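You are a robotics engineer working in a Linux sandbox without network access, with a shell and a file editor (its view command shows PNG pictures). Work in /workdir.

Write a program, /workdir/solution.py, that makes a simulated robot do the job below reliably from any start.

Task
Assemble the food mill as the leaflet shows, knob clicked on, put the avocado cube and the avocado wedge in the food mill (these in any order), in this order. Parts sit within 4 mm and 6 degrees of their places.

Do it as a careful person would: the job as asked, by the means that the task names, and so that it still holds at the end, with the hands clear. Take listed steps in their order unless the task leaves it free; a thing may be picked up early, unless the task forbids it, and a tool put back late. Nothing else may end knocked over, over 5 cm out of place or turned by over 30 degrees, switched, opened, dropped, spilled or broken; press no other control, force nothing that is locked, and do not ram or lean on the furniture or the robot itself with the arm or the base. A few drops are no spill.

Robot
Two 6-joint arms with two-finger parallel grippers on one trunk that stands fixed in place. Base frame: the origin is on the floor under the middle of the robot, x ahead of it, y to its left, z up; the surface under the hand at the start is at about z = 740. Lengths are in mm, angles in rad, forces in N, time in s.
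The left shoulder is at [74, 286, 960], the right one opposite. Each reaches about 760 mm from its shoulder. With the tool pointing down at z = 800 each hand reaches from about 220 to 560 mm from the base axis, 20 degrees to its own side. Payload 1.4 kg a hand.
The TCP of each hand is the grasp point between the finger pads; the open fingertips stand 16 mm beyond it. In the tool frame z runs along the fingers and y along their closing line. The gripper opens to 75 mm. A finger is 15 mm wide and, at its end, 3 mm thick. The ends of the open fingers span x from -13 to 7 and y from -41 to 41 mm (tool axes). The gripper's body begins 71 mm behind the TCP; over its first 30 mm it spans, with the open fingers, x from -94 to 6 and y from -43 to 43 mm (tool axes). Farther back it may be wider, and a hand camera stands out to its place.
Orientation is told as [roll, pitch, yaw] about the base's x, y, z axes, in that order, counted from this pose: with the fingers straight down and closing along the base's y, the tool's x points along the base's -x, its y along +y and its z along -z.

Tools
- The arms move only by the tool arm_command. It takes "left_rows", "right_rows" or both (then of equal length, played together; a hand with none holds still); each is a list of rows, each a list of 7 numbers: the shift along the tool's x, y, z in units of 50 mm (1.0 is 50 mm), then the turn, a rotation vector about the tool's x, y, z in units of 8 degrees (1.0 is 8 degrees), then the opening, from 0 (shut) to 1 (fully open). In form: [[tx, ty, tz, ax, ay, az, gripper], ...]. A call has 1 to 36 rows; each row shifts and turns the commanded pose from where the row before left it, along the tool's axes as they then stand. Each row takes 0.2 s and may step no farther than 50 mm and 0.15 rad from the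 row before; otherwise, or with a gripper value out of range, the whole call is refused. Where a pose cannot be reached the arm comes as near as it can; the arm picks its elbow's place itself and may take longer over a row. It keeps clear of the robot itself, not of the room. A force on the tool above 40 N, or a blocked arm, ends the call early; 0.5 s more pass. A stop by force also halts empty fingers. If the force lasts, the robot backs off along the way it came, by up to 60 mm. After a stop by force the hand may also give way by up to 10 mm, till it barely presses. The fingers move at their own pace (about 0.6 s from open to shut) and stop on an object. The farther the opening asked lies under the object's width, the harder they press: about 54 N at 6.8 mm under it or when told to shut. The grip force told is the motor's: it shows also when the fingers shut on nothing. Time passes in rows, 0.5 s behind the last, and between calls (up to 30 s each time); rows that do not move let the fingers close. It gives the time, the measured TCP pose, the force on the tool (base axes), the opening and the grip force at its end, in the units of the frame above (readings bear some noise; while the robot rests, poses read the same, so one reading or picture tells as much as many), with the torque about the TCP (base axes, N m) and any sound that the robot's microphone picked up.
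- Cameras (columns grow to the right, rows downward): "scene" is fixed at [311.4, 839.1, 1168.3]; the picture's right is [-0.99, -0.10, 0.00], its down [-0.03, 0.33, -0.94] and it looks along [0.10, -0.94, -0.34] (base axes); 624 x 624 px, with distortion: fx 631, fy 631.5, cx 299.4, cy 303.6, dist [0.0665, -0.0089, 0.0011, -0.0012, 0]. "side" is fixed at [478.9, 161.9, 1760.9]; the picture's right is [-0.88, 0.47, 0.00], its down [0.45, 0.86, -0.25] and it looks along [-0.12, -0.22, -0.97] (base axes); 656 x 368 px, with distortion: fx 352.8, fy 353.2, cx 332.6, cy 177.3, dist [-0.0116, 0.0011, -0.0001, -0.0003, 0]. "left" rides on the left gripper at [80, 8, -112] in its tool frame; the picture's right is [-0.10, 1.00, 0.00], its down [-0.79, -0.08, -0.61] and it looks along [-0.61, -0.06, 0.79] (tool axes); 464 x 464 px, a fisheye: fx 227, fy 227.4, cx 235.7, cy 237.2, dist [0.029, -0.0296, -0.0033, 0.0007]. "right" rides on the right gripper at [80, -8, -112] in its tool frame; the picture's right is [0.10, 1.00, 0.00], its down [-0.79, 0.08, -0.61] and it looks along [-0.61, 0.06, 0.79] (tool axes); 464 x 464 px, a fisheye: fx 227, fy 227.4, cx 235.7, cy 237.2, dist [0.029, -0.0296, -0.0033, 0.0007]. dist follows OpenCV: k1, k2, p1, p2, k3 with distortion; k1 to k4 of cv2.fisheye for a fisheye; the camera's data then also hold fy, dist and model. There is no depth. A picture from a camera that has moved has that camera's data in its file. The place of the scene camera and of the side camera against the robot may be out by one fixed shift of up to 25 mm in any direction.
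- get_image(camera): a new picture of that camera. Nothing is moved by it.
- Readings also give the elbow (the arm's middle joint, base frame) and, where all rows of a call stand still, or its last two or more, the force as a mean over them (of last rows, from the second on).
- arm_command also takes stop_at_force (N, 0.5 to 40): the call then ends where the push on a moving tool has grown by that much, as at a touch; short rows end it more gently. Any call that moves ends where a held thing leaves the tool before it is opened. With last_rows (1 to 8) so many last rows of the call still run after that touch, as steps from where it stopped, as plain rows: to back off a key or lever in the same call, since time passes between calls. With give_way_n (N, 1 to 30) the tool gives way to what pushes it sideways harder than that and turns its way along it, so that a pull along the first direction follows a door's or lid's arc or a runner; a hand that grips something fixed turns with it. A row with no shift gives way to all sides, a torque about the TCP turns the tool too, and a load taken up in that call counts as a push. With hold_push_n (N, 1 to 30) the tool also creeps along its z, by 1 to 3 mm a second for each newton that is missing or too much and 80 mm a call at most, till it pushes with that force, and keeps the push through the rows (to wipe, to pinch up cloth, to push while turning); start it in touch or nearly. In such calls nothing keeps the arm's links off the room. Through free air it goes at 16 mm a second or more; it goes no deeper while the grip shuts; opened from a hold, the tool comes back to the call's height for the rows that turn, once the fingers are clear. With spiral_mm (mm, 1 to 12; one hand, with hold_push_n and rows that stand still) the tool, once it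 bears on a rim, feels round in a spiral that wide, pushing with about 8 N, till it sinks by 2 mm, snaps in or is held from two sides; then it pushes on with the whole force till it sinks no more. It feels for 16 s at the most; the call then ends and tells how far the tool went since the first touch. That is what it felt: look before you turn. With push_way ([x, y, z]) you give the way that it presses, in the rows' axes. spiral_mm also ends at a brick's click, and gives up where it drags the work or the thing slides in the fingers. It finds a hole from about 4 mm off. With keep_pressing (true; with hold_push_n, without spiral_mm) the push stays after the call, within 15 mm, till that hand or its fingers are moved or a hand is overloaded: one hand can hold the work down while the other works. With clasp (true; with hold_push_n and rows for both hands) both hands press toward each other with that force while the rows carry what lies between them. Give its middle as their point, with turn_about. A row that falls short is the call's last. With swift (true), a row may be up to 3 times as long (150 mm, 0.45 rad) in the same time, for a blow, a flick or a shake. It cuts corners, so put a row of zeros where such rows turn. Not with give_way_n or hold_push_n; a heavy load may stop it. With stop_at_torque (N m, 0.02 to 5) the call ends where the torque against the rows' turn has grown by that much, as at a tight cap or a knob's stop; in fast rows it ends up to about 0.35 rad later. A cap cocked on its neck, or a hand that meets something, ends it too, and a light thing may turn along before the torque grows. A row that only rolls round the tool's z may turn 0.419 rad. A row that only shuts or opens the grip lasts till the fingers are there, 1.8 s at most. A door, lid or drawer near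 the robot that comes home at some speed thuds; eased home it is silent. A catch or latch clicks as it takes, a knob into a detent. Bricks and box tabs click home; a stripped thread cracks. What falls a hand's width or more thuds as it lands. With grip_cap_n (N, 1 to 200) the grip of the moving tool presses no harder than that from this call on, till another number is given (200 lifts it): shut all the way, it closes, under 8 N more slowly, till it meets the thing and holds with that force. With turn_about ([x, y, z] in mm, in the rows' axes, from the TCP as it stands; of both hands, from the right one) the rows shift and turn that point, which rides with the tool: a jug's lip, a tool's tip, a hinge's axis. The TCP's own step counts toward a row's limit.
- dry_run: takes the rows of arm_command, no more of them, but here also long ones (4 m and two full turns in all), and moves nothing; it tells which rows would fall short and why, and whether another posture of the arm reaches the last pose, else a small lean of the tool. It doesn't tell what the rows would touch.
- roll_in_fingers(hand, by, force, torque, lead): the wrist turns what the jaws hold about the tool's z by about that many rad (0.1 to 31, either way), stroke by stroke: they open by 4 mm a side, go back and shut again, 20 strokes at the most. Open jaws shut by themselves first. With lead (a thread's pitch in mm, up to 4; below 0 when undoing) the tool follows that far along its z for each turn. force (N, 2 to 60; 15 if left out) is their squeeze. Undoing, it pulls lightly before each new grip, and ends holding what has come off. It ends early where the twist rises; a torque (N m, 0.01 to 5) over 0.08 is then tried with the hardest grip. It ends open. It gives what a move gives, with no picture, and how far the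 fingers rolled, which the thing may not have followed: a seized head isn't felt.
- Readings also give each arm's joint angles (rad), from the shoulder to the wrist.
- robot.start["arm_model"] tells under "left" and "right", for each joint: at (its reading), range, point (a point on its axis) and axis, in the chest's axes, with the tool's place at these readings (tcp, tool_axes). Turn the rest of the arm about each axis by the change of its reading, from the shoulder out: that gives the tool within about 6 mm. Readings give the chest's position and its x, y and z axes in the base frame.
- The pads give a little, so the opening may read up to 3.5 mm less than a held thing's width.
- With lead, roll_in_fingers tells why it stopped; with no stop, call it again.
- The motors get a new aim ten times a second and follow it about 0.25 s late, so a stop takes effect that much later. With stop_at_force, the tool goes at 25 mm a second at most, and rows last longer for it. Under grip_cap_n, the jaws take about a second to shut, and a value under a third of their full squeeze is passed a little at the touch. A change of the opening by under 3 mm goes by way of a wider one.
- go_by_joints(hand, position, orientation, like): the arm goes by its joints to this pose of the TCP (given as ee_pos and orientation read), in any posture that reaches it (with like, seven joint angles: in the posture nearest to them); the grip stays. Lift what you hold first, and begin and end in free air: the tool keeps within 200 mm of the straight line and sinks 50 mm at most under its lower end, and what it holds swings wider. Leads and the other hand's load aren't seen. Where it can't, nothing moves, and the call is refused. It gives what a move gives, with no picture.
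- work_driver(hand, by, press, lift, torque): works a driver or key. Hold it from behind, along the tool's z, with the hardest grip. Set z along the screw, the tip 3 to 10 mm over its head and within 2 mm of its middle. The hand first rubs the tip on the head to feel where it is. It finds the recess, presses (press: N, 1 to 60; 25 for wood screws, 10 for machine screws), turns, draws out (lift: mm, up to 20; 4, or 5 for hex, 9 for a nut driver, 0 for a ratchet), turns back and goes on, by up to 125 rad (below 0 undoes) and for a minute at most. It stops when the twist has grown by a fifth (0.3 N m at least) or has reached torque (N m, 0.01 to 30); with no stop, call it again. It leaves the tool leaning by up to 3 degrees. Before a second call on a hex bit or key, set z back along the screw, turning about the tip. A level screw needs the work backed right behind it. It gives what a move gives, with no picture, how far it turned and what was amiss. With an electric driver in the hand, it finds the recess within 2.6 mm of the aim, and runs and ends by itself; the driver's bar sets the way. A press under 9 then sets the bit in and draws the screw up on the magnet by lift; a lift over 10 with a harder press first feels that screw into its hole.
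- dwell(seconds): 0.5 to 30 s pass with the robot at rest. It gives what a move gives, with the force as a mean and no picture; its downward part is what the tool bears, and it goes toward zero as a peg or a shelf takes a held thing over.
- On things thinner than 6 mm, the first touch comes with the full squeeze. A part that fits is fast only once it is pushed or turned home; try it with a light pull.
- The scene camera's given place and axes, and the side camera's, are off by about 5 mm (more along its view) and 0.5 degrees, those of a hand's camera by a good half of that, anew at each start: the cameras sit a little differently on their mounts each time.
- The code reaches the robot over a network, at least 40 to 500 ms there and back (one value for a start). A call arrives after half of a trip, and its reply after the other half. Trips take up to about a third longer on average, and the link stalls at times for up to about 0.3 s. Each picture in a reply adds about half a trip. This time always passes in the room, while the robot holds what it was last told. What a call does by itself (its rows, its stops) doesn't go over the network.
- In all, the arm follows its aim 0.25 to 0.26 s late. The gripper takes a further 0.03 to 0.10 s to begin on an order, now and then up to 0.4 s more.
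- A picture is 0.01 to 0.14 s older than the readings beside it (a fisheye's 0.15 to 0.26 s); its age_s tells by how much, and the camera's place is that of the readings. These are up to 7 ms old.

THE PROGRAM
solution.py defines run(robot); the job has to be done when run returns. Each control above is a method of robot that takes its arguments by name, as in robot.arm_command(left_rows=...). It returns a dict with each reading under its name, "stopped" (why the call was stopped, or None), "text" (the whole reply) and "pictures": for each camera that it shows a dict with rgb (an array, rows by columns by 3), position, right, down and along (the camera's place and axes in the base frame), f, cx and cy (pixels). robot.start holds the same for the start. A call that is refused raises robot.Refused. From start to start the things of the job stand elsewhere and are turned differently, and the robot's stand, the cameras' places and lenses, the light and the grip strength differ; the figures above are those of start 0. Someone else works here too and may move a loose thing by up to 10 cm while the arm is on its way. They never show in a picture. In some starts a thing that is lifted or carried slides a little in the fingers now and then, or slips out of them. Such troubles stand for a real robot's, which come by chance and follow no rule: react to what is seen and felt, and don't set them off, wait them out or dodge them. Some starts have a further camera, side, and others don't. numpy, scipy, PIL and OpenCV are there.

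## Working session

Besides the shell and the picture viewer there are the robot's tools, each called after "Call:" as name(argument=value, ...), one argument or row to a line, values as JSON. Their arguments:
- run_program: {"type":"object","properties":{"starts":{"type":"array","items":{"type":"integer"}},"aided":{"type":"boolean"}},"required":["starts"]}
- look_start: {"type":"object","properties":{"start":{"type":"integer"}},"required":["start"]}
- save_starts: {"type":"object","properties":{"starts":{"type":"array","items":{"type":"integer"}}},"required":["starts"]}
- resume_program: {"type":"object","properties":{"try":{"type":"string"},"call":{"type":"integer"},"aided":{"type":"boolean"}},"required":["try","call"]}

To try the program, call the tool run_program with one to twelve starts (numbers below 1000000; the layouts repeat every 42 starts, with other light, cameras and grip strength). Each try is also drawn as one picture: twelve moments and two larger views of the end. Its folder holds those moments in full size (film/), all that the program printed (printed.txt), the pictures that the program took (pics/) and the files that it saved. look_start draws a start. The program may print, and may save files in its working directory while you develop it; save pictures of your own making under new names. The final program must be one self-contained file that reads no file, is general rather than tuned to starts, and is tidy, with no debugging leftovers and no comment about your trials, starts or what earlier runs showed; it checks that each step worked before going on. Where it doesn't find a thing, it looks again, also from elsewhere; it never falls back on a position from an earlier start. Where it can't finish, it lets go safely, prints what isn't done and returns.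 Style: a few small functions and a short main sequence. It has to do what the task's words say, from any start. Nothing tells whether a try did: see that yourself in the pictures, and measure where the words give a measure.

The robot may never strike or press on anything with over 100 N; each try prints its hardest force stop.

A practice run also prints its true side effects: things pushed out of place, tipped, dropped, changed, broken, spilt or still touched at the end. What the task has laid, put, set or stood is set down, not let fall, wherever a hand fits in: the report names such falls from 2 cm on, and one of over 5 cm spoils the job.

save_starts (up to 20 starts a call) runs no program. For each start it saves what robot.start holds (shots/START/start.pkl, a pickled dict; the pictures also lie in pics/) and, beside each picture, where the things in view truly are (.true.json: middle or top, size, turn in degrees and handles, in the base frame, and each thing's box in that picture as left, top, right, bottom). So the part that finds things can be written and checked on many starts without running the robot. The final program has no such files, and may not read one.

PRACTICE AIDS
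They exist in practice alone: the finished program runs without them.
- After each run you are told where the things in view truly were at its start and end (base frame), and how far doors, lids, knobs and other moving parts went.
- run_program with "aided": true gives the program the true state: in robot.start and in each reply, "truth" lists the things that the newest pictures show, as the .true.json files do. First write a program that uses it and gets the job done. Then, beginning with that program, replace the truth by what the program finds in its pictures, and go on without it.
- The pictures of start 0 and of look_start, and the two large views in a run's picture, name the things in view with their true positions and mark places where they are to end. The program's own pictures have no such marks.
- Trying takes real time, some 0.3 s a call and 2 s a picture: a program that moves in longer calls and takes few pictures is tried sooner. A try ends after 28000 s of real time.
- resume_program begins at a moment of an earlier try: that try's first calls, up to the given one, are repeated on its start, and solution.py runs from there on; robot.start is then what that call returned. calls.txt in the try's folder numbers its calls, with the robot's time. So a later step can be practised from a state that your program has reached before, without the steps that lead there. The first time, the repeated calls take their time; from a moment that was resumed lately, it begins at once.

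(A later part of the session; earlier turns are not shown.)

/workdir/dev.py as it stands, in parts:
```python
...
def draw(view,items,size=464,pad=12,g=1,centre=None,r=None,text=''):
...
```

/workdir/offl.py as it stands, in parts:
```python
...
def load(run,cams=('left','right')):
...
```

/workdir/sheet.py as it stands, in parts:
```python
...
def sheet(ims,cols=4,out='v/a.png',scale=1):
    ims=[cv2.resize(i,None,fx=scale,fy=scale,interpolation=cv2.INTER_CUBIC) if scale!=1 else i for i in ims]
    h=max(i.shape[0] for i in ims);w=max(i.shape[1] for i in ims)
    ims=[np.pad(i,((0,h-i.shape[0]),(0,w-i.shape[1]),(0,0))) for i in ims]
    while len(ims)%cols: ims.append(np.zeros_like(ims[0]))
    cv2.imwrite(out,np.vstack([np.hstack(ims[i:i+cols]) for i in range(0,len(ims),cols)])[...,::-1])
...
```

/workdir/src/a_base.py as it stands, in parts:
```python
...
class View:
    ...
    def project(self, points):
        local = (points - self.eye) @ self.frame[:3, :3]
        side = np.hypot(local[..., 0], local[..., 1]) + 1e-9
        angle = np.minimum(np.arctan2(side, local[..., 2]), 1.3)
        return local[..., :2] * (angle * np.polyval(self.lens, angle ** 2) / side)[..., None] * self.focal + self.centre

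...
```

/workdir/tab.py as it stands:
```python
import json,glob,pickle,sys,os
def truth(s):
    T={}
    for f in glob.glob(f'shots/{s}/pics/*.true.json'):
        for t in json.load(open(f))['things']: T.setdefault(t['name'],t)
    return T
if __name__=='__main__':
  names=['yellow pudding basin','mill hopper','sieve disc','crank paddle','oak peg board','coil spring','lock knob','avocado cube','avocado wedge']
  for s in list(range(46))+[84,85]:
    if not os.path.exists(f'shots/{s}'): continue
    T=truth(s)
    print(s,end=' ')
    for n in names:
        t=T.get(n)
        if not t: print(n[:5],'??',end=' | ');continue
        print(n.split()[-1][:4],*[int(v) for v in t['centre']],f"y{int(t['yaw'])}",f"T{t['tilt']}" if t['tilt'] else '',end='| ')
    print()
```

```bash
cd /workdir; cat src/d_map.py; cat dev.py offl.py geo.py lib.py; cat t7.py
```

```text
# ---------------------------------------------------------------- self-calibration from matched features

PLAY = np.radians([0.2, 0.15, 0.15, 0.2, 0.25, 0.25])
WORK_AREA = np.array([[150, -520], [760, 520]])


def counter_grid(step, z=TABLE):
    x, y = (np.arange(low, high, step) for low, high in WORK_AREA.T)
    return grid(x, y, [z]).reshape(len(x), len(y), 3)


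def add_features(view):
    grey = cv2.cvtColor(view.rgb, cv2.COLOR_RGB2GRAY)
    sift = cv2.SIFT_create(contrastThreshold=0.012, edgeThreshold=8, enable_precise_upscale=True)
    keys, codes = sift.detectAndCompute(grey, cv2.erode(view.clear.astype(np.uint8), np.ones((9, 9))))
    small = [i for i, key in enumerate(keys) if key.size < 9]
    view.spots = view.rays(np.array([keys[i].pt for i in small]).reshape(-1, 2))
    view.codes = np.sqrt(codes[small] / codes[small].sum(1, keepdims=True)) if small else np.zeros((0, 128))


def wood_mask(view):
    """Pixels with the counter's colour, whether lit or shaded."""
    rgb = cv2.GaussianBlur(view.rgb.astype(np.float32), (0, 0), 0.7) + 4
    tint = np.log(rgb[..., [0, 1]] / rgb[..., [1, 2]])
    pixels = view.project(counter_grid(10))
    warm = (sample(view.clear, pixels) > 0.5) & (sample(tint[..., 1], pixels) > 0.12)
    usual = np.median(sample(np.dstack([tint, rgb[..., 0]]), pixels)[warm], 0) if warm.any() else np.ones(3)
    view.tint, view.bright = tint / usual[:2], rgb[..., 0] / usual[2]
    return (np.abs(np.log(np.maximum(view.tint, 0.01))) < 0.45).all(-1) & (view.bright > 0.5) & (view.clear > 0)


def add_grain(view):
    """The counter's wood grain as seen from straight above, and where a whole patch of it shows."""
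    places = counter_grid(1.5)
    pixels = view.project(places)
    light = np.log(sample(view.rgb.astype(np.float32).sum(2), pixels) + 10)
    steep = np.linalg.norm(places - view.eye, axis=-1) < 1.8 * (view.eye[2] - TABLE)
    wood = (sample(wood_mask(view).astype(np.float32), pixels) > 0.9) & steep
    view.grain = cv2.GaussianBlur(light, (0, 0), 1.2) - cv2.GaussianBlur(light, (0, 0), 4)
    view.grain_clear = ndimage.minimum_filter(wood, 37, mode='constant')
    view.grain_rays = lambda cells, frame=view.frame: unit(apply(inv(frame), np.c_[
        WORK_AREA[0] + 1.5 * cells, np.full(len(cells), TABLE)]))


def match_grain(a, b):
    """Rays of the patches of counter that two views share."""
    found = []
    for row, column in 16 * np.argwhere((a.grain_clear & b.grain_clear)[::16, ::16]):
        if min(row, column, len(a.grain) - row - 1, len(a.grain[0]) - column - 1) < 24:
            continue
        score = cv2.matchTemplate(b.grain[row - 24:row + 25, column - 24:column + 25],
                                  a.grain[row - 14:row + 15, column - 14:column + 15], cv2.TM_CCOEFF_NORMED)
        r, c = np.unravel_index(score.argmax(), score.shape)
        if score[r, c] > 0.65 and 0 < r < 20 and 0 < c < 20:
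            slope = np.array([score[r + 1, c] - score[r - 1, c], score[r, c + 1] - score[r, c - 1]]) / 2
            bend = 2 * score[r, c] - np.array([score[r + 1, c] + score[r - 1, c], score[r, c + 1] + score[r, c - 1]])
            if bend.min() > 0.02:
                found.append([row, column, *(slope / bend + [row + r - 10, column + c - 10])])
    found = np.reshape(found, (-1, 4))
    return a.grain_rays(found[:, :2]), b.grain_rays(found[:, 2:])


def match_features(a, b, limit):
    """Rays of the features that two views share."""
    if min(len(a.codes), len(b.codes)) < 3:
        return np.zeros((0, 3)), np.zeros((0, 3))
    likeness = a.codes @ b.codes.T
    best, rows = likeness.argmax(1), np.arange(len(likeness))
    second, first = np.partition(likeness, -2, axis=1)[:, -2:].T
    good = (likeness.argmax(0)[best] == rows) & (1 - first < 0.56 * (1 - second))
    good &= np.abs(skew(a.frame, a.spots, b.frame, b.spots[best])) < limit
    return a.spots[good], b.spots[best[good]]


def turned(frames, rays):
    return (frames[..., :3, :3] @ rays[..., None])[..., 0]


def skew(frames_a, rays_a, frames_b, rays_b):
    """How far (px) two rays are from meeting."""
    b, base = turned(frames_b, rays_b), frames_b[..., :3, 3] - frames_a[..., :3, 3]
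    cross_a, cross_b = np.cross(base, turned(frames_a, rays_a)), np.cross(base, b)
    return 227 * np.sum(cross_a * b, -1) / np.sqrt(np.sum(cross_a ** 2 + cross_b ** 2, -1) + 1)


def land(frames, rays, z=TABLE):
    """Where rays meet a level plane."""
    eye, way = frames[..., :3, 3], turned(frames, rays)
    return eye + way * (z - eye[..., 2:]) / way[..., 2:]


def apart_on_counter(frames_a, rays_a, frames_b, rays_b):
    gap = (land(frames_a, rays_a) - land(frames_b, rays_b))[..., :2] * [0.7, 0.4]
    return gap.reshape(gap.shape[:-2] + (-1,))


class Atlas:
    """All pictures so far. What they share tells how far each joint is from its reading."""

    def __init__(self):
        self.views, self.ties = [], []

    def add(self, view, limit):
        add_features(view)
        gaps = [np.linalg.norm(old.eye - view.eye) for old in self.views]
        unlike = [gap + 200 * np.linalg.norm(old.frame[:3, :3] - view.frame[:3, :3]) for old, gap in zip(self.views, gaps)]
        for i in [i for i in np.argsort(unlike) if gaps[i] > 30][:8]:
            self.ties.append((i, len(self.views), skew, *match_features(self.views[i], view, limit)))
        self.views.append(view)

    def anchor(self, first=0):
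        """Tie the views from first on to the counter's plane by its grain."""
        for view in self.views[first:]:
            add_grain(view)
        self.ties += [(i, j, apart_on_counter, *match_grain(self.views[i], self.views[j]))
                      for i, j, measure, _, _ in self.ties if j >= first and measure is skew]

    def adjust(self, widths, first=0):
        """Solve for the joint errors of the views from first on; widths (px) damp false matches."""
        ties = [tie for tie in self.ties if tie[1] >= first and len(tie[3])]
        free, steps = self.views[first:], np.vstack([np.zeros(6), 1e-4 * np.eye(6)])
        for width in widths:
            stiff, pull = self.expectation(free, first == 0)
            frames = {k: self.views[k].camera(self.views[k].error + steps)[:, None] for tie in ties for k in tie[:2]}
            for i, j, measure, rays_i, rays_j in ties:
                a, b = frames[i], frames[j]
                miss = measure(a[0], rays_i, b[0], rays_j)
                slope = 1e4 * (np.vstack([measure(a[1:], rays_i, b[0], rays_j), measure(a[0], rays_i, b[1:], rays_j)]) - miss)
                slots = (6 * (np.array([[i], [j]]) - first) + np.arange(6)).ravel()
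                slope, slots = slope[slots >= 0], slots[slots >= 0]
                trust = 4 / (1 + (miss / width) ** 2) ** 2 / max(1, width ** 2)
                stiff[np.ix_(slots, slots)] += slope * trust @ slope.T
                pull[slots] += slope @ (trust * miss)
            for view, change in zip(free, np.linalg.solve(stiff, pull).reshape(-1, 6)):
                view.error = view.error - change
                view.frame = view.camera(view.error)

    @staticmethod
    def expectation(views, learn):
        """Joint errors lie near each arm's offsets, or near each other while those are being learnt."""
        same = np.array([[a.arm is b.arm for b in views] for a in views])
        cover = np.kron(np.eye(len(views)), np.diag(PLAY ** 2)) + learn * np.kron(same, np.radians(3) ** 2 * np.eye(6))
        stiff = inv(cover)
        return stiff, stiff @ np.ravel([view.error - (not learn) * view.arm.offset for view in views])
import glob,pickle,json,time,sys
for f in sorted(glob.glob('/workdir/src/*.py')): exec(compile(open(f).read(),f,'exec'))
from sheet import sheet,lab
np.set_printoptions(precision=2,suppress=True,linewidth=200)
def picframe(p):
    return pose(p['position'],Rotation.from_matrix(np.array([p['right'],p['down'],p['along']]).T).as_matrix())
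def readframe(r,h): return pose(r[h+'_ee_pos'],Rotation.from_euler('xyz',r[h+'_orientation']).as_matrix())@spin('y',np.pi)
def draw(view,items,size=464,pad=12,g=1,centre=None,r=None,text=''):
    P=[view.project(apply(f,s.outline(view,f,2.0)[0])) if isinstance(s,Shape) else view.project(apply(f,s)) for s,f in items]
    A=np.vstack(P) if sum(map(len,P)) else np.array([[0,0],[464,464.]])
    c=(A.min(0)+A.max(0))/2 if centre is None else np.array(centre,float);r=r or min(232,(A.max(0)-A.min(0)).max()/2+pad);k=size/2/r
    M=np.array([[k,0,size/2-k*c[0]],[0,k,size/2-k*c[1]]])
    im=cv2.warpAffine((255*(view.rgb/255.)**g).astype(np.uint8),M,(size,size),flags=cv2.INTER_CUBIC)
    for p,col in zip(P,[(0,255,0),(0,80,255),(255,0,255),(0,255,255),(255,255,0),(255,0,0),(255,255,255)]*3):
        for u in p@M[:,:2].T+M[:,2]: cv2.circle(im,(int(u[0]*4),int(u[1]*4)),3,col,-1,cv2.LINE_AA,2)
    return lab(im,text)
from dev import *
class FArm: pass
def load(run,cams=('left','right')):
    D=pickle.load(open(f'runs/{run}/log.pkl','rb'));st=D['start'];arms={}
    for h,side in (('left',-1),('right',1)):
        a=FArm();a.side=side;a.stated=inv(readframe(st,h))@picframe(st['pictures'][h]);a.offset=np.zeros(6)
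        a.mount=find_mount([l['pic'] for l in D['log'] if l['cam']==h and l['read'][h+'_width']>74][:4],a.stated);arms[h]=a
    at=Atlas();V={}
    for i,l in enumerate(D['log']):
        h=l['cam']
        if h not in cams: continue
        a=arms[h];q=inverse(a.side,picframe(l['pic'])@inv(a.stated))
        v=View(l['pic'],forward(a.side,q)@a.mount);v.arm=a;v.q=q;v.error=np.zeros(6);v.camera=lambda e,a=a,q=q:forward(a.side,q+e)@a.mount
        v.tag=l['tag'];v.width=l['read'][h+'_width'];v.truth={t['name']:t for t in l['truth'] or []};v.pic=l['pic']
        mask_hand(v,v.frame@inv(a.mount),v.width);at.add(v,30);V[i]=v
    at.adjust([8,4,2,1,.7]);t=time.time();at.anchor();at.adjust([6,4,2,1,.7,.5,.5]);at.t=time.time()-t
    return at,V,arms
from offl import *
def geofit(curves,t,views,sig,reaches=(3,2,1.5,1.5,1)):
    # curves(t,view)-> list of (polyline in world, step) with fixed vertex counts
    t=np.array(t,float);t0=t.copy();sig=np.array(sig,float)
    for reach in reaches:
        O=[]
        for v in views:
            C=curves(t,v);P=np.vstack([(c[1:]+c[:-1])/2 for c,_ in C]);D=unit(np.vstack([c[1:]-c[:-1] for c,_ in C]));S=np.vstack([np.tile(np.zeros(3) if s is None else s,(len(c)-1,1)) for c,s in C])
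            e,n,w,off=nearest_edges(v,np.eye(4),(P,D,S),reach);O.append((v,e,n,w*(sample(v.clear,e)>.5)))
        r=lambda t:np.concatenate([((v.project(np.vstack([(c[1:]+c[:-1])/2 for c,_ in curves(t,v)]))-e)*n).sum(1) for v,e,n,w in O])
        w=np.concatenate([o[3] for o in O]);r0=r(t);J=np.stack([(r(t+.01*z)-r0)/.01 for z in np.eye(len(t))],1);d=np.zeros(len(t))
        for wd in (reach,reach/2,reach/3):
            ww=w/(1+((r0+J@d)/wd)**2)**2;H=J.T*ww@J+np.diag(sig**-2);d=-np.linalg.solve(H,J.T@(ww*r0)+(t-t0)/sig**2)
        t+=d
    return t,np.sqrt(np.diag(inv(H)))
def sides(v,F,r0,z0,r1,z1,n=20):
    e=apply(inv(F),v.eye[None])[0];a=np.arctan2(e[1],e[0]);d=np.hypot(e[0],e[1]);k=(r1-r0)/(z1-z0)
    b=np.arccos(np.clip((r0+k*(e[2]-z0))/d,-1,1))
    return [(apply(F,np.linspace([r0*np.cos(a+s*b),r0*np.sin(a+s*b),z0],[r1*np.cos(a+s*b),r1*np.sin(a+s*b),z1],n)),None) for s in (1,-1)]
def show(curves,t,views,size=620,g=1,pad=10):
    return [draw(v,[(np.vstack([c for c,_ in curves(t,v)]),np.eye(4))],size,pad=pad,g=g) for v in views]
def triang(obs):
    A=np.zeros((3,3));b=np.zeros(3)
    for v,uv in obs:
        d=v.frame[:3,:3]@v.rays(np.array(uv,float));M=np.eye(3)-np.outer(d,d);A+=M;b+=M@v.eye
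    return np.linalg.solve(A,b)
import numpy as np, pickle, cv2
from scipy.spatial.transform import Rotation as Rot
DOWN=np.diag([-1.,1,-1])
def ori(rpy): return Rot.from_euler('xyz',rpy).as_matrix()@DOWN
def rv(v): return Rot.from_rotvec(v).as_matrix()
def tool(head,pitch=0,lean=0):
    return Rot.from_euler('ZYX',[head,-pitch,lean],degrees=True).as_matrix()@DOWN
def rows(p0,R0,p1,R1,g,step=30,turn=0.12):
    w=Rot.from_matrix(R0.T@R1).as_rotvec()
    n=int(max(1,np.ceil(np.linalg.norm(p1-p0)/step),np.ceil(np.linalg.norm(w)/turn)))
    out=[];R=R0
    for i in range(n):
        out.append([float(x) for x in (*(R.T@(p1-p0)/n/50),*(w/n/np.radians(8)),g)]); R=R@rv(w/n)
    return out
def fk(m,q):
    R=np.eye(3);t=np.zeros(3)
    for i in (0,1,3,4,5,6):
        a=np.array(m['axis'][i]);a=a/np.linalg.norm(a);p=np.array(m['point'][i]);Q=rv(a*(q[i]-m['at'][i]))
        t=t+R@(p-Q@p);R=R@Q
    return R@np.array(m['tcp'])+t+[0,0,960],R@np.array(m['tool_axes']).T
class Dev:
    def __init__(s,robot):
        s.r=robot;s.last=robot.start;s.log=[];s.g={'left':1,'right':1}
    def pose(s,h): return np.array(s.last[h+'_ee_pos']),ori(s.last[h+'_orientation'])
    def send(s,h,rs,**k):
        for i in range(0,len(rs),36):
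            s.last=s.r.arm_command(**{h+'_rows':rs[i:i+36]},**k)
            if s.last['stopped']: print('STOP',s.last['stopped']);break
    def go(s,h,p,R,n=1,**k):
        for i in range(n):
            s.send(h,rows(*s.pose(h),np.array(p,float),R,s.g[h])+[[0,0,0,0,0,0,s.g[h]]],**k)
    def grip(s,h,g,**k):
        s.g[h]=g;s.send(h,[[0,0,0,0,0,0,g]]*4,**k)
    def snap(s,cam,tag=''):
        r=s.r.get_image(camera=cam)
        s.log.append(dict(tag=tag,cam=cam,pic=r['pictures'][cam],read={k:v for k,v in s.last.items() if k not in('pictures','truth','text')},truth=r.get('truth')))
        return r['pictures'][cam]
    def save(s): pickle.dump(dict(log=s.log,start=s.r.start),open('log.pkl','wb'))
from geo import *
at,V,arms=load('005_start2')
def hop(t,v):
    c=np.array([t[0],t[1],0])
    a=azimuth(v.eye-c)
    return [(c+ring(t[2],t[3],80),None),(c+ring(t[4],t[3],80),None),(c+ring(t[5],t[6],60,a-1.6,a+1.6),None)]+([(c+ring(t[7],t[8],50),None),(c+ring(t[9],t[8],50),None)] if v.eye[2]>960 else [])
vs=[V[i] for i in (23,24,25,26,27,28)]
t=[444,213,73,808,69,76,778,46,743,39.5]
t,s=geofit(hop,t,vs,[5,5,2,3,2,.3,10,2,5,2],(6,4,3,2,2,1.5,1));print(t,s)
ims=show(hop,t,[vs[i] for i in (1,2,4,5)],pad=25)
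def bas(t,v):
    c=np.array([t[0],t[1],0]);return [(c+ring(t[2],t[3],80),None),(c+ring(t[4],t[5],80),None)]
vs=[V[i] for i in (1,11,23,29,30,31)]
t,s=geofit(bas,[491,20,72,811,68,811],vs,[5,5,2,3,2,3],(5,3,2,2,1.5,1));print(t,s)
ims+=show(bas,t,[vs[4],vs[5]],pad=25)
sheet(ims,3)
```

```bash
cd /workdir; python3 t7.py; python3 tab.py; cat sheet.py; cat solution.py
```

```text
[450.18 213.01  76.07 807.35  76.05  75.8  775.58  42.52 738.85  42.31] [0.11 0.1  0.11 0.12 0.11 0.14 0.22 0.25 0.52 0.26]
[496.1   20.89  69.37 811.54  69.3  811.58] [0.16 0.23 0.16 0.23 0.16 0.23]
0 basi 426 0 776 y-91 | hopp 434 218 774 y78 | disc 549 -183 793 y20 | padd 407 -229 773 y118 T50| boar 400 -172 757 y-90 | spri 194 -115 750 y-92 | knob 312 49 749 y48 | cube 266 -282 756 y87 | wedg 264 -224 756 y99 | 
1 basi 353 -87 776 y166 | hopp 358 172 774 y154 | disc 545 -276 793 y84 | padd 318 -388 767 y33 T57| boar 400 -272 757 y-90 | spri 547 -140 750 y15 | knob 378 -408 749 y-177 | cube 263 -239 756 y-109 | wedg 250 -296 756 y-97 | 
2 basi 491 20 776 y-92 | hopp 432 249 774 y108 | disc 580 -140 793 y-90 | padd 461 -186 800 y5 T2| boar 453 -214 757 y-85 | spri 267 -219 754 y11 | knob 257 -138 749 y74 | cube 325 -273 756 y120 | wedg 291 -226 756 y132 | 
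3 basi 368 42 776 y22 | hopp 471 313 774 y74 | disc 581 -123 793 y-90 | padd 463 -160 800 y-6 T2| boar 449 -186 757 y-96 | spri 332 -263 750 y116 | knob 280 -212 749 y109 | cube 546 36 756 y-114 | wedg 528 -20 756 y-102 | 
4 basi 556 130 776 y-179 | hopp 496 347 774 y97 | disc 583 -14 793 y-82 | padd 343 -10 767 y33 T57| boar 461 -58 757 y-95 | spri 492 -166 750 y-147 | knob 470 14 761 y36 | cube 361 131 756 y-172 | wedg 305 117 756 y-160 | 
5 basi 378 117 776 y-103 | hopp 390 335 774 y-91 | disc 544 -16 793 y-89 | padd 415 -53 800 y5 T2| boar 407 -82 757 y-85 | spri 533 114 750 y29 | knob 279 -192 752 y-165 T85| cube 240 -136 756 y-10 | wedg 298 -140 756 y2 | 
6 basi 370 111 776 y-96 | hopp 413 355 774 y86 | disc 469 -81 793 y-95 | padd 310 -68 800 y-1 T2| boar 299 -96 757 y-91 | spri 370 -207 750 y0 | knob 207 -53 749 y156 | cube 213 95 756 y-84 | wedg 226 38 756 y-72 | 
7 basi 528 102 776 y-73 | hopp 555 346 774 y78 | disc 638 -69 793 y-77 | padd 510 -94 800 y0 T2| boar 500 -122 757 y-90 | spri 557 -259 750 y-33 | knob 659 97 749 y-96 | cube 334 -165 756 y35 | wedg 377 -126 756 y47 | 
8 basi 436 -28 776 y88 | hopp 397 163 774 y172 | disc 529 -187 793 y15 | padd 275 -95 767 y-55 T57| boar 386 -237 757 y-82 | spri 254 -304 750 y-79 | knob 310 -243 752 y-112 T143| cube 259 -222 756 y96 | wedg 248 -166 756 y108 | 
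9 basi 445 29 776 y16 | hopp 452 248 774 y-164 | disc 586 -154 793 y-98 | padd 497 -181 773 y51 T65| boar 450 -172 757 y-90 | spri 301 3 750 y105 | knob 624 38 749 y31 | cube 320 -206 756 y97 | wedg 307 -149 756 y109 | 
10 basi 502 122 776 y-94 | hopp 446 348 774 y-34 | disc 570 -43 793 y-82 | padd 348 79 767 y-64 T57| boar 450 -72 757 y-90 | spri 330 -147 750 y159 | knob 611 -146 749 y60 | cube 287 -50 756 y8 | wedg 343 -36 756 y20 | 
11 basi 428 -62 776 y-51 | hopp 446 188 774 y101 | disc 535 -244 793 y-85 | padd 412 -234 800 y-5 T2| boar 400 -260 757 y-95 | spri 193 -208 750 y39 | knob 433 -394 749 y-149 | cube 281 -216 756 y-98 | wedg 278 -274 756 y-86 | 
12 basi 457 65 776 y-90 | hopp 434 298 774 y-125 | disc 582 -113 793 y-84 | padd 349 -161 767 y-88 T57| boar 453 -165 757 y-92 | spri 286 -10 750 y35 | knob 353 -283 749 y50 | cube 274 -73 756 y-93 | wedg 277 -131 756 y-81 | 
13 basi 524 -95 776 y-89 | hopp 443 131 774 y78 | disc 627 -296 793 y-88 | padd 494 -278 800 y-6 T2| boar 481 -305 757 y-96 | spri 406 -30 750 y-127 | knob 632 -128 749 y-61 | cube 357 -197 756 y102 | wedg 340 -141 756 y114 | 
14 basi 468 -19 776 y-89 | hopp 387 201 774 y-85 | disc 325 -262 793 y-20 | padd 556 -152 767 y131 T57| boar 450 -222 757 y-90 | spri 560 -302 750 y170 | knob 380 -169 749 y0 | cube 345 -120 756 y172 | wedg 287 -118 756 y-176 | 
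15 basi 479 5 776 y170 | hopp 386 240 774 y64 | disc 511 -142 793 y-90 | padd 400 -231 773 y116 T50| oak p ?? | spri 315 -137 750 y47 | knob 532 -235 749 y-3 | cube 245 -119 756 y86 | wedg 243 -61 756 y98 | 
16 basi 418 121 776 y-4 | hopp 331 345 774 y77 | disc 482 -86 793 y-89 | padd 299 152 767 y84 T57| boar 367 -129 757 y-89 | spri 386 -238 750 y-164 | knob 396 -140 761 y-85 | cube 251 -147 756 y164 | wedg 194 -137 756 y176 | 
17 basi 465 -82 776 y-153 | hopp 379 170 774 y64 | disc 540 -243 793 y-84 | padd 319 -294 771 y-83 T71| boar 402 -296 757 y-95 | spri 294 -405 750 y-5 | knob 540 -327 749 y129 | cube 269 -104 756 y-59 | wedg 304 -151 756 y-47 | 
18 basi 440 104 776 y-93 | hopp 346 348 774 y35 | disc 523 -33 793 y-90 | padd 405 -44 800 y-4 T2| boar 393 -71 757 y-94 | spri 251 -138 750 y-80 | knob 394 -195 749 y38 | cube 274 77 756 y-122 | wedg 248 25 756 y-110 | 
19 basi 357 73 776 y88 | hopp 550 237 774 y95 | disc 590 -42 793 y-83 | padd 459 -75 800 y-12 T2| boar 443 -100 757 y-102 | spri 245 -58 750 y-28 | knob 483 87 749 y-170 | cube 314 -129 756 y78 | wedg 319 -72 756 y90 | 
20 basi 441 -81 776 y150 | hopp 462 175 774 y61 | disc 590 -259 793 y-97 | padd 460 -244 800 y0 T2| boar 450 -272 757 y-90 | spri 582 -130 750 y49 | knob 420 -369 749 y-46 | cube 331 -331 756 y-108 | wedg 319 -388 756 y-96 | 
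21 basi 497 -39 776 y-83 | hopp 406 194 774 y55 | disc 607 -199 793 y-111 | padd 461 -228 800 y0 T2| boar 451 -256 757 y-90 | spri 363 -85 750 y-110 | knob 317 -328 749 y-103 | cube 330 -165 756 y115 | wedg 300 -115 756 y127 | 
22 basi 510 -53 776 y-87 | hopp 458 142 774 y-176 | disc 630 -190 793 y-90 | padd 498 -218 800 y15 T2| boar 496 -248 757 y-75 | spri 392 -125 750 y122 | knob 335 -60 749 y14 | cube 373 -203 756 y-105 | wedg 364 -260 756 y-93 | 
23 basi 393 -75 776 y-174 | hopp 454 169 774 y112 | disc 636 -215 793 y-104 | padd 588 -50 767 y30 T57| boar 500 -272 757 y-90 | spri 684 -78 747 y47 T90| knob 656 -124 749 y-93 | cube 381 -263 756 y-86 | wedg 391 -320 756 y-74 | 
24 basi 465 60 776 y-90 | hopp 403 234 774 y-177 | disc 594 -114 793 y-88 | padd 329 97 767 y88 T57| boar 465 -116 757 y-88 | spri 563 39 750 y-113 | knob 464 -107 761 y-43 | cube 330 -175 756 y64 | wedg 350 -121 756 y76 | 
25 basi 435 90 776 y26 | hopp 438 328 774 y91 | disc 215 57 793 y71 | padd 317 -185 773 y119 T50| boar 350 -122 757 y-90 | spri 296 81 750 y118 | knob 391 -239 749 y-43 | cube 186 -122 756 y22 | wedg 238 -95 756 y34 | 
26 basi 503 19 776 y-91 | hopp 436 208 774 y-178 | disc 607 -128 793 y-77 | padd 442 -173 800 y15 T2| boar 439 -202 757 y-75 | spri 476 -315 750 y-104 | knob 321 -130 749 y55 | cube 352 -23 756 y75 | wedg 361 34 756 y87 | 
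27 basi 544 -27 776 y-81 | hopp 391 190 774 y95 | disc 634 -220 793 y-87 | padd 316 -230 767 y132 T57| boar 487 -235 757 y-94 | spri 403 -18 750 y60 | knob 396 -279 749 y-27 T180| cube 340 -146 756 y54 | wedg 368 -96 756 y66 | 
28 basi 577 -11 776 y-96 | hopp 470 181 774 y-2 | disc 407 9 793 y153 | padd 432 -326 767 y-163 T57| boar 500 -222 757 y-90 | spri 569 -270 750 y126 | knob 609 -256 749 y11 | cube 370 -218 756 y-117 | wedg 349 -272 756 y-105 | 
29 basi 359 77 776 y-104 | hopp 380 332 774 y-119 | disc 497 -116 793 y-75 | padd 363 -104 800 y5 T2| boar 355 -133 757 y-85 | spri 228 -221 750 y-160 | knob 237 -15 749 y-16 | cube 217 -94 756 y-97 | wedg 216 -152 756 y-85 | 
30 basi 520 11 776 y-6 | hopp 410 320 774 y73 | disc 580 -150 793 y-79 | padd 315 14 767 y-114 T57| boar 450 -172 757 y-90 | spri 248 -242 750 y-155 | knob 344 -294 749 y-166 | cube 329 -71 756 y71 | wedg 342 -14 756 y83 | 
31 basi 319 31 776 y-1 | hopp 396 210 774 y7 | disc 580 -141 793 y-91 | padd 319 -255 767 y3 T57| boar 453 -209 757 y-98 | spri 462 -206 762 y160 | knob 440 -61 749 y155 | cube 553 42 756 y-157 | wedg 503 13 756 y-145 | 
32 basi 358 19 776 y106 | hopp 478 269 774 y97 | disc 568 -16 793 y-87 | padd 532 -138 800 y0 T2| boar 522 -166 757 y-90 | spri 482 25 750 y43 | knob 481 -295 749 y82 | cube 372 -176 756 y-120 | wedg 348 -229 756 y-108 | 
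33 basi 386 -99 776 y171 | hopp 354 143 774 y-130 | disc 532 -210 793 y-94 | padd 408 -288 800 y-16 T2| boar 390 -312 757 y-106 | spri 384 -375 762 y-90 | knob 263 -115 749 y-2 | cube 270 -285 756 y-99 | wedg 267 -343 756 y-87 | 
34 basi 415 -40 776 y-90 | hopp 369 173 774 y-169 | disc 530 -218 793 y-89 | padd 368 -144 771 y-144 T71| boar 400 -222 757 y-90 | spri 311 -26 750 y80 | knob 518 -24 749 y-38 | cube 255 -122 756 y-67 | wedg 283 -172 756 y-55 | 
35 basi 495 -67 776 y-95 | hopp 443 151 774 y97 | disc 643 -175 793 y-99 | padd 473 -214 800 y-7 T2| boar 459 -241 757 y-97 | spri 529 -374 750 y10 | knob 678 -45 749 y-163 | cube 344 -284 756 y-104 | wedg 335 -342 756 y-92 | 
36 basi 354 123 776 y17 | hopp 380 331 774 y-170 | disc 530 -90 793 y-90 | padd 333 -113 771 y-74 T71| boar 415 -120 757 y-87 | spri 501 -201 750 y-89 | knob 533 -165 749 y139 | cube 274 -108 756 y102 | wedg 255 -53 756 y114 | 
37 basi 370 -73 776 y-86 | hopp 328 148 774 y99 | disc 540 -292 793 y-92 | padd 446 -247 773 y69 T65| boar 395 -269 757 y-93 | spri 553 -113 750 y164 | knob 516 -117 749 y-167 | cube 241 -264 756 y-94 | wedg 243 -322 756 y-82 | 
38 basi 520 -89 776 y-103 | hopp 453 147 774 y-136 | disc 634 -275 793 y-78 | padd 341 -181 767 y-78 T57| boar 500 -272 757 y-90 | spri 674 -174 750 y16 | knob 407 -229 749 y-89 | cube 382 -338 756 y-136 | wedg 345 -382 756 y-124 | 
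39 basi 423 31 776 y-169 | hopp 331 226 774 y171 | disc 488 -143 793 y-98 | padd 252 -243 767 y79 T57| boar 350 -172 757 y-90 | spri 467 -222 750 y-95 | knob 304 -25 749 y-125 | cube 226 65 756 y-109 | wedg 213 8 756 y-97 | 
40 basi 415 -90 776 y-90 | hopp 409 80 774 y-180 | disc 539 -288 793 y-168 | padd 374 -263 800 y-2 T2| boar 363 -291 757 y-92 | spri 309 -66 750 y-158 | knob 522 -87 749 y134 | cube 281 -128 756 y110 | wedg 256 -76 756 y122 | 
41 basi 491 -19 776 y-90 | hopp 396 234 774 y-127 | disc 587 -159 793 y-97 | padd 454 -184 800 y1 T2| boar 444 -212 757 y-89 | spri 497 -357 750 y-21 | knob 298 -114 749 y95 | cube 332 -285 756 y81 | wedg 335 -227 756 y93 | 
42 basi 426 0 776 y-91 | hopp 434 219 774 y78 | disc 549 -182 793 y20 | padd 407 -229 773 y118 T50| boar 400 -172 757 y-90 | spri 194 -115 750 y-92 | knob 312 49 749 y48 | cube 266 -282 756 y87 | wedg 264 -224 756 y99 | 
43 basi 353 -87 776 y166 | hopp 358 172 774 y154 | disc 545 -276 793 y84 | padd 318 -388 767 y33 T57| boar 400 -272 757 y-90 | spri 547 -140 750 y15 | knob 378 -408 749 y-177 | cube 263 -239 756 y-109 | wedg 250 -296 756 y-97 | 
44 basi 491 20 776 y-92 | hopp 432 249 774 y108 | disc 580 -140 793 y-90 | padd 461 -186 800 y5 T2| boar 453 -214 757 y-85 | spri 266 -219 754 y11 | knob 257 -138 749 y74 | cube 325 -273 756 y120 | wedg 291 -226 756 y132 | 
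45 basi 368 42 776 y22 | hopp 471 313 774 y74 | disc 582 -123 793 y-89 | padd 463 -159 800 y-6 T2| boar 449 -186 757 y-96 | spri 332 -263 750 y116 | knob 280 -212 749 y109 | cube 546 36 756 y-114 | wedg 528 -20 756 y-102 | 
84 basi 426 0 776 y-91 | hopp 434 218 774 y78 | disc 549 -183 793 y20 | padd 407 -229 773 y118 T50| boar 400 -172 757 y-90 | spri 194 -115 750 y-92 | knob 312 49 749 y48 | cube 266 -282 756 y87 | wedg 264 -224 756 y99 | 
85 basi 353 -87 776 y166 | hopp 358 172 774 y154 | disc 545 -276 793 y84 | padd 318 -388 767 y33 T57| boar 400 -272 757 y-90 | spri 547 -140 750 y15 | knob 378 -408 749 y-177 | cube 263 -239 756 y-109 | wedg 250 -296 756 y-97 | 
import pickle,sys,cv2,numpy as np
def sheet(ims,cols=4,out='v/a.png',scale=1):
    ims=[cv2.resize(i,None,fx=scale,fy=scale,interpolation=cv2.INTER_CUBIC) if scale!=1 else i for i in ims]
    h=max(i.shape[0] for i in ims);w=max(i.shape[1] for i in ims)
    ims=[np.pad(i,((0,h-i.shape[0]),(0,w-i.shape[1]),(0,0))) for i in ims]
    while len(ims)%cols: ims.append(np.zeros_like(ims[0]))
    cv2.imwrite(out,np.vstack([np.hstack(ims[i:i+cols]) for i in range(0,len(ims),cols)])[...,::-1])
def lab(i,t):
    i=np.ascontiguousarray(i).copy();cv2.putText(i,str(t),(3,14),0,0.5,(0,255,255),1);return i
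if __name__=='__main__':
    L=pickle.load(open(sys.argv[1]+'/log.pkl','rb'))['log']
    idx=eval(sys.argv[2]); c=eval(sys.argv[3]) if len(sys.argv)>3 else (0,464,0,464); sc=float(sys.argv[4]) if len(sys.argv)>4 else 1
    ims=[lab(cv2.resize(L[i]['pic']['rgb'][c[0]:c[1],c[2]:c[3]],None,fx=sc,fy=sc,interpolation=cv2.INTER_CUBIC),f"{i} {L[i]['tag']}") for i in idx]
    sheet(ims,cols=int(sys.argv[5]) if len(sys.argv)>5 else 4)
import sys; sys.path.insert(0,'/workdir')
from lib import *
def run(robot):
    d=Dev(robot)
    T={t['name']:np.array(t.get('centre',t.get('top'))) for t in robot.start['truth']}
    def shot(h,p,hd,pt,tag,lean=0):
        d.go(h,p,tool(hd,pt,lean),2); e=np.round(d.pose(h)[0]-p,1)
        if abs(e).max()>4: print(tag,p,e)
        d.snap(h,tag)
    d.go('right',[330,-250,980],tool(0))
    for p,hd,pt in (([330,300,980],0,0),([450,330,960],30,15),([420,200,960],-40,10),([330,130,950],20,0),([500,250,930],-20,30),([380,150,930],-70,20)): shot('left',p,hd,pt,'cal')
    d.go('left',[330,330,980],tool(0))
    for p,hd,pt in (([330,-300,980],0,0),([450,-330,960],-30,15),([420,-200,960],40,10),([330,-130,950],-20,0),([500,-250,930],20,30),([380,-150,930],70,20)): shot('right',p,hd,pt,'cal')
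    P=T['crank paddle']
    for off,hd,pt in (([40,0,90],0,0),([0,0,70],30,0),([-30,-30,70],45,25),([0,-20,70],90,25),([20,30,70],-50,15),([50,60,70],30,10)):
        shot('right',P+off,hd,pt,'paddle')
    d.go('right',[400,-100,930],tool(0))
    P=T['lock knob']
    for off,hd,pt in (([40,0,50],0,0),([0,0,35],0,20),([0,0,35],60,25)):
        shot('right',P+off,hd,pt,'knob')
    P=T['coil spring']
    for off,hd,pt in (([0,0,120],30,10),([30,0,50],30,10),([0,0,35],30,25),([0,0,30],60,25)):
        shot('right',P+off,hd,pt,'spring')
    P=T['sieve disc']
    for off,hd,pt in (([-40,-20,120],30,30),([0,0,85],30,35),([-40,-20,50],30,45),([-20,-10,30],30,55)):
        shot('right',P+off,hd,pt,'disc')
    d.go('right',[400,-100,960],tool(30,20))
    d.go('right',[400,-20,950],tool(0,0),2)
    d.go('left',[400,130,950],tool(-70,40),2)
    for hd in (0,45,90,-45):
        for g in (1,0.3):
            d.go('right',[400,-20,960],tool(hd,0),2); d.grip('right',g); d.snap('left','grip'); d.snap('scene','grip'); d.snap('right','grip')
    d.save()
```

View /workdir/start0/pics/000_scene.png

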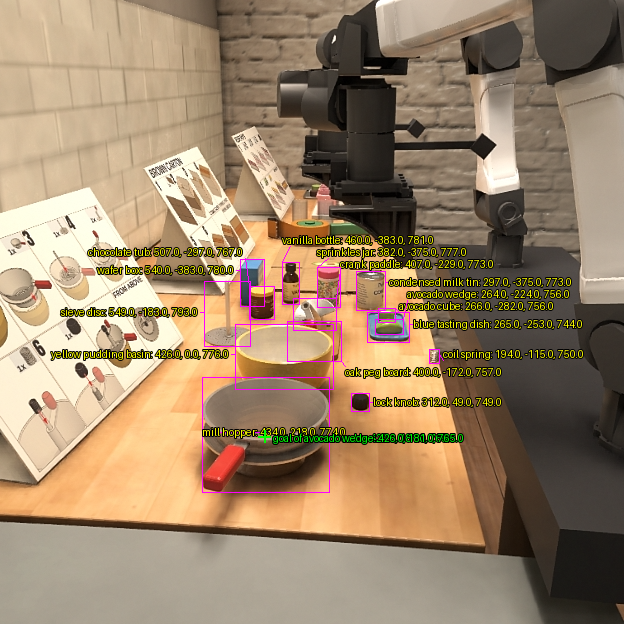

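```bash
cd /workdir; python3 sheet.py runs/005_start2 "[5,6,7,8,9,10,11,12,13,14,16,18]" "(0,464,0,464)" 1 4; ls runs pics pics/* | head -50
```

```text
pics:

runs:
004_start2
005_start2
006_start4ls: cannot access 'pics/*': No such file or directory
```

View /workdir/v/a.png

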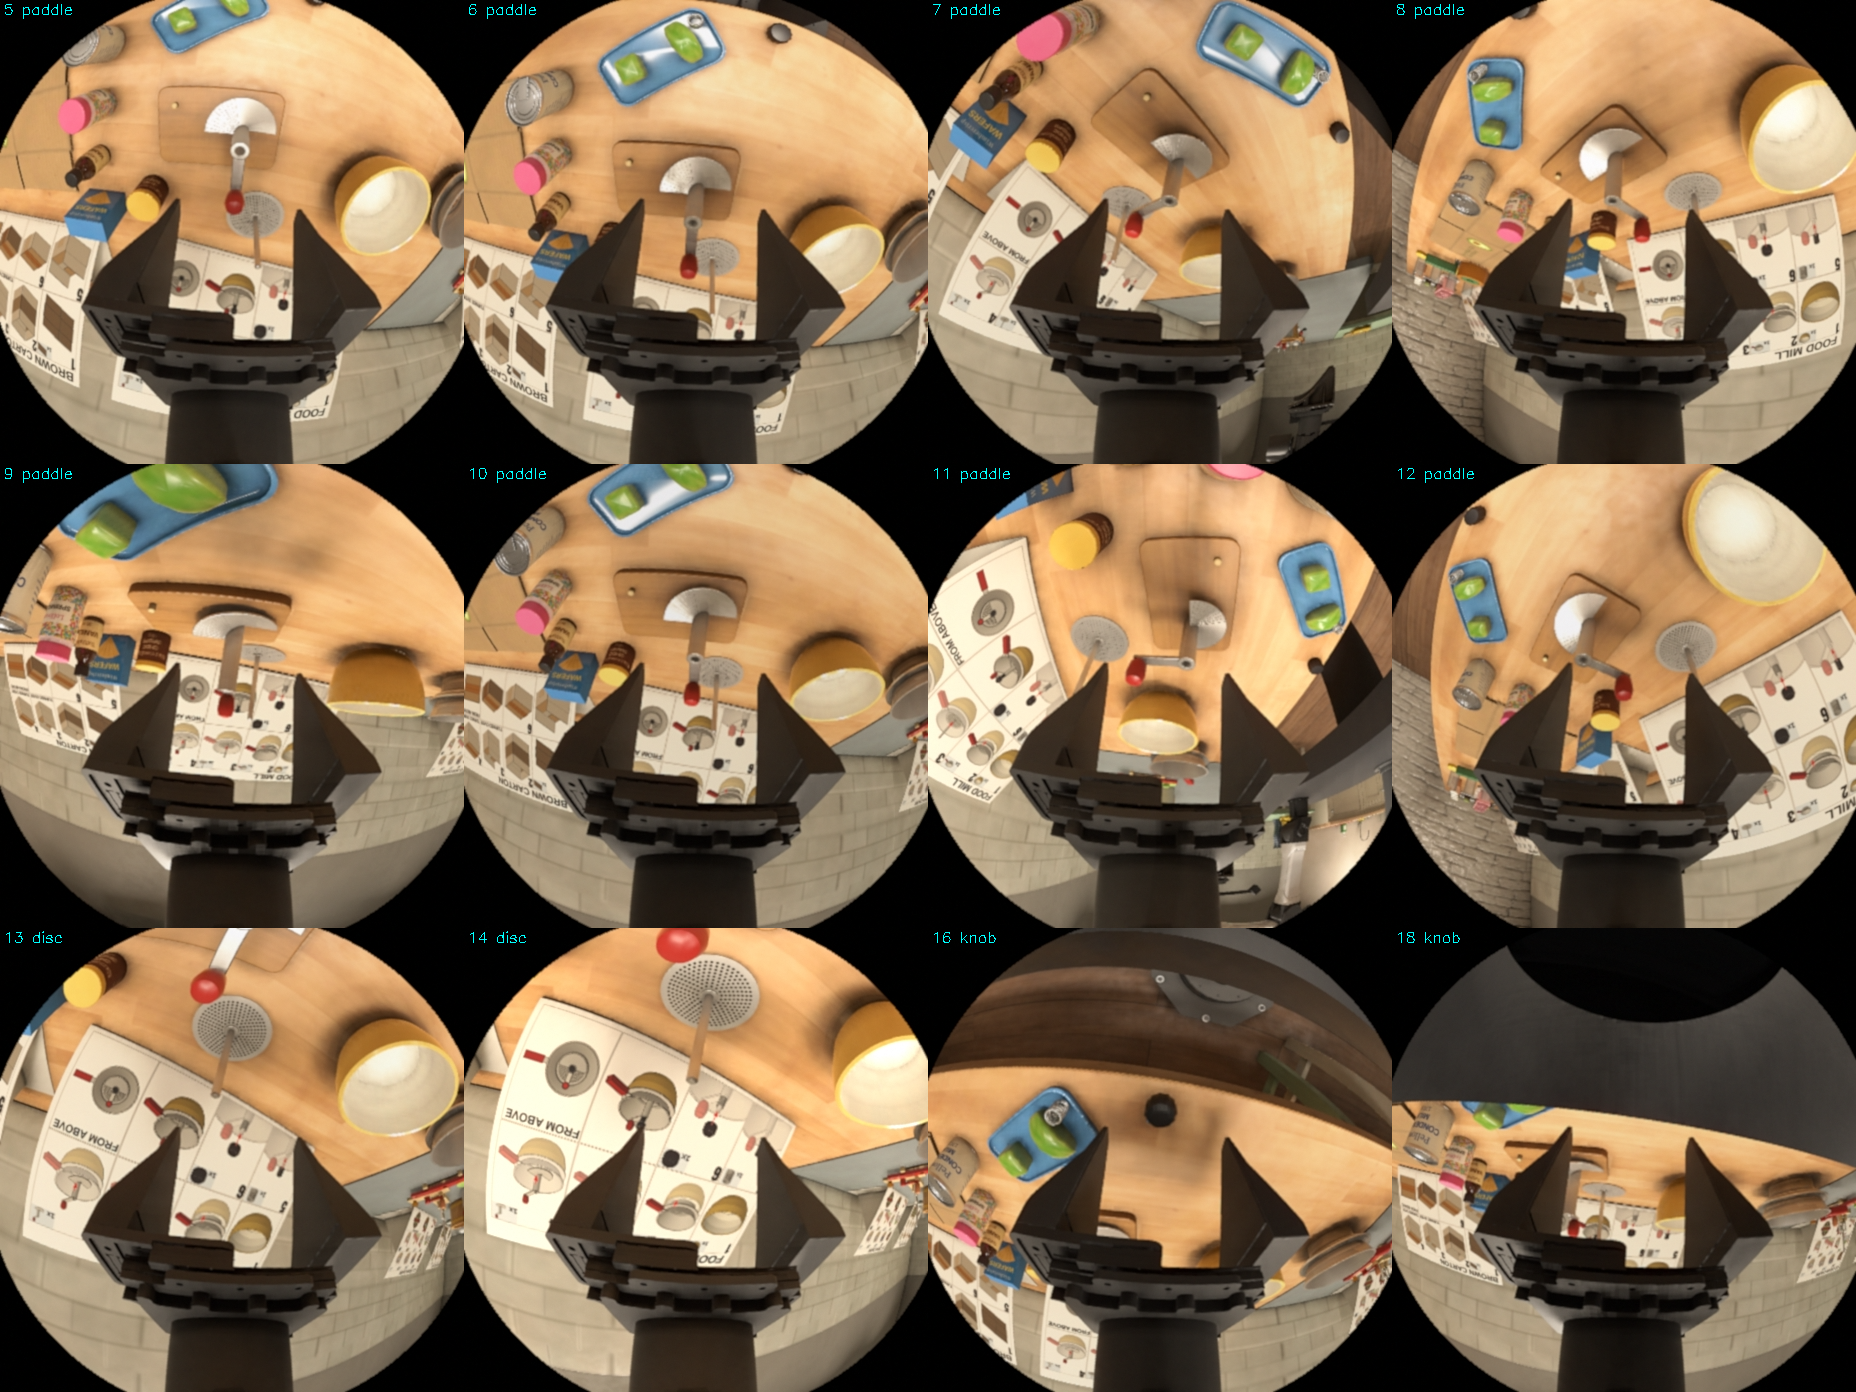

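```bash
cd /workdir; cat > t10.py <<'E'
from geo import *
import pickle
at,V,arms=load('005_start2')
at2,V2,arms2=load('006_start4')
P=np.array([461,-186,800.])
cube=box([-45,-45,-45],[45,45,45])
def crop(v,P,r,size=460,g=1,text=''):
    c=v.project(P);rr=227*r/np.linalg.norm(P-v.eye)
    return draw(v,[(np.zeros((0,3)),np.eye(4))],size,centre=c,r=rr,g=g,text=text)
ims=[crop(V[i],P+[5,0,0],70,text=i) for i in (5,7,8,9,11,12)]
ims+=[crop(V2[i],np.array([346,-10,767.]),70,text=i) for i in range(12,18)]
sheet(ims,4)
print(V[5].truth['crank paddle']);print(V2[12].truth['crank paddle'])
for k,t in V[5].truth.items(): print(k,{a:b for a,b in t.items() if a not in('name',)})
E
python3 t10.py
```

```text
{'name': 'crank paddle', 'centre': [461.0, -186.0, 800.0], 'size': [100.0, 83.0, 97.0], 'yaw': 5.0, 'tilt': 2, 'foot_top_z': [750.0, 851.0]}
{'name': 'crank paddle', 'centre': [343.0, -10.0, 767.0], 'size': [100.0, 83.0, 97.0], 'yaw': 33.0, 'tilt': 57, 'foot_top_z': [688.0, 847.0]}
yellow pudding basin {'centre': [491.0, 20.0, 776.0], 'size': [144.0, 144.0, 72.0], 'yaw': -92.0, 'tilt': 0, 'foot_top_z': [740.0, 812.0]}
mill hopper {'centre': [432.0, 249.0, 774.0], 'size': [228.0, 152.0, 68.0], 'yaw': 108.0, 'tilt': 0, 'foot_top_z': [740.0, 808.0]}
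sieve disc {'centre': [580.0, -140.0, 793.0], 'size': [89.0, 89.0, 106.0], 'yaw': -90.0, 'tilt': 0, 'foot_top_z': [740.0, 846.0]}
crank paddle {'centre': [461.0, -186.0, 800.0], 'size': [100.0, 83.0, 97.0], 'yaw': 5.0, 'tilt': 2, 'foot_top_z': [750.0, 851.0]}
coil spring {'centre': [267.0, -219.0, 754.0], 'size': [15.0, 15.0, 20.0], 'yaw': 11.0, 'tilt': 0, 'foot_top_z': [744.0, 764.0]}
lock knob {'centre': [257.0, -138.0, 749.0], 'size': [24.0, 24.0, 18.0], 'yaw': 74.0, 'tilt': 0, 'foot_top_z': [740.0, 758.0]}
avocado cube {'centre': [325.0, -273.0, 756.0], 'size': [25.0, 30.0, 24.0], 'yaw': 120.0, 'tilt': 0, 'foot_top_z': [744.0, 768.0]}
food mill {'top': [444.0, 213.0, 765.0], 'size': [92.0, 92.0], 'yaw': 18.0}
avocado wedge {'centre': [291.0, -226.0, 756.0], 'size': [25.0, 50.0, 24.0], 'yaw': 132.0, 'tilt': 0, 'foot_top_z': [744.0, 768.0]}
oak peg board {'centre': [453.0, -214.0, 757.0], 'size': [150.0, 100.0, 34.0], 'yaw': -85.0, 'tilt': 0, 'foot_top_z': [740.0, 774.0]}
chocolate tub {'centre': [557.0, -297.0, 767.0], 'size': [47.0, 47.0, 54.0], 'yaw': -90.0, 'tilt': 0, 'foot_top_z': [740.0, 794.0]}
sprinkles jar {'centre': [432.0, -375.0, 777.0], 'size': [44.0, 44.0, 75.0], 'yaw': -90.0, 'tilt': 0, 'foot_top_z': [740.0, 815.0]}
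blue tasting dish {'centre': [308.0, -250.0, 744.0], 'size': [126.0, 70.0, 9.0], 'yaw': 126.0, 'tilt': 0, 'foot_top_z': [740.0, 749.0]}
vanilla bottle {'centre': [510.0, -383.0, 781.0], 'size': [34.0, 34.0, 82.0], 'yaw': -90.0, 'tilt': 0, 'foot_top_z': [740.0, 822.0]}
condensed milk tin {'centre': [347.0, -375.0, 773.0], 'size': [54.0, 54.0, 66.0], 'yaw': -90.0, 'tilt': 0, 'foot_top_z': [740.0, 806.0]}
wafer box {'centre': [590.0, -383.0, 780.0], 'size': [70.0, 36.0, 80.0], 'yaw': -90.0, 'tilt': 0, 'foot_top_z': [740.0, 820.0]}
```

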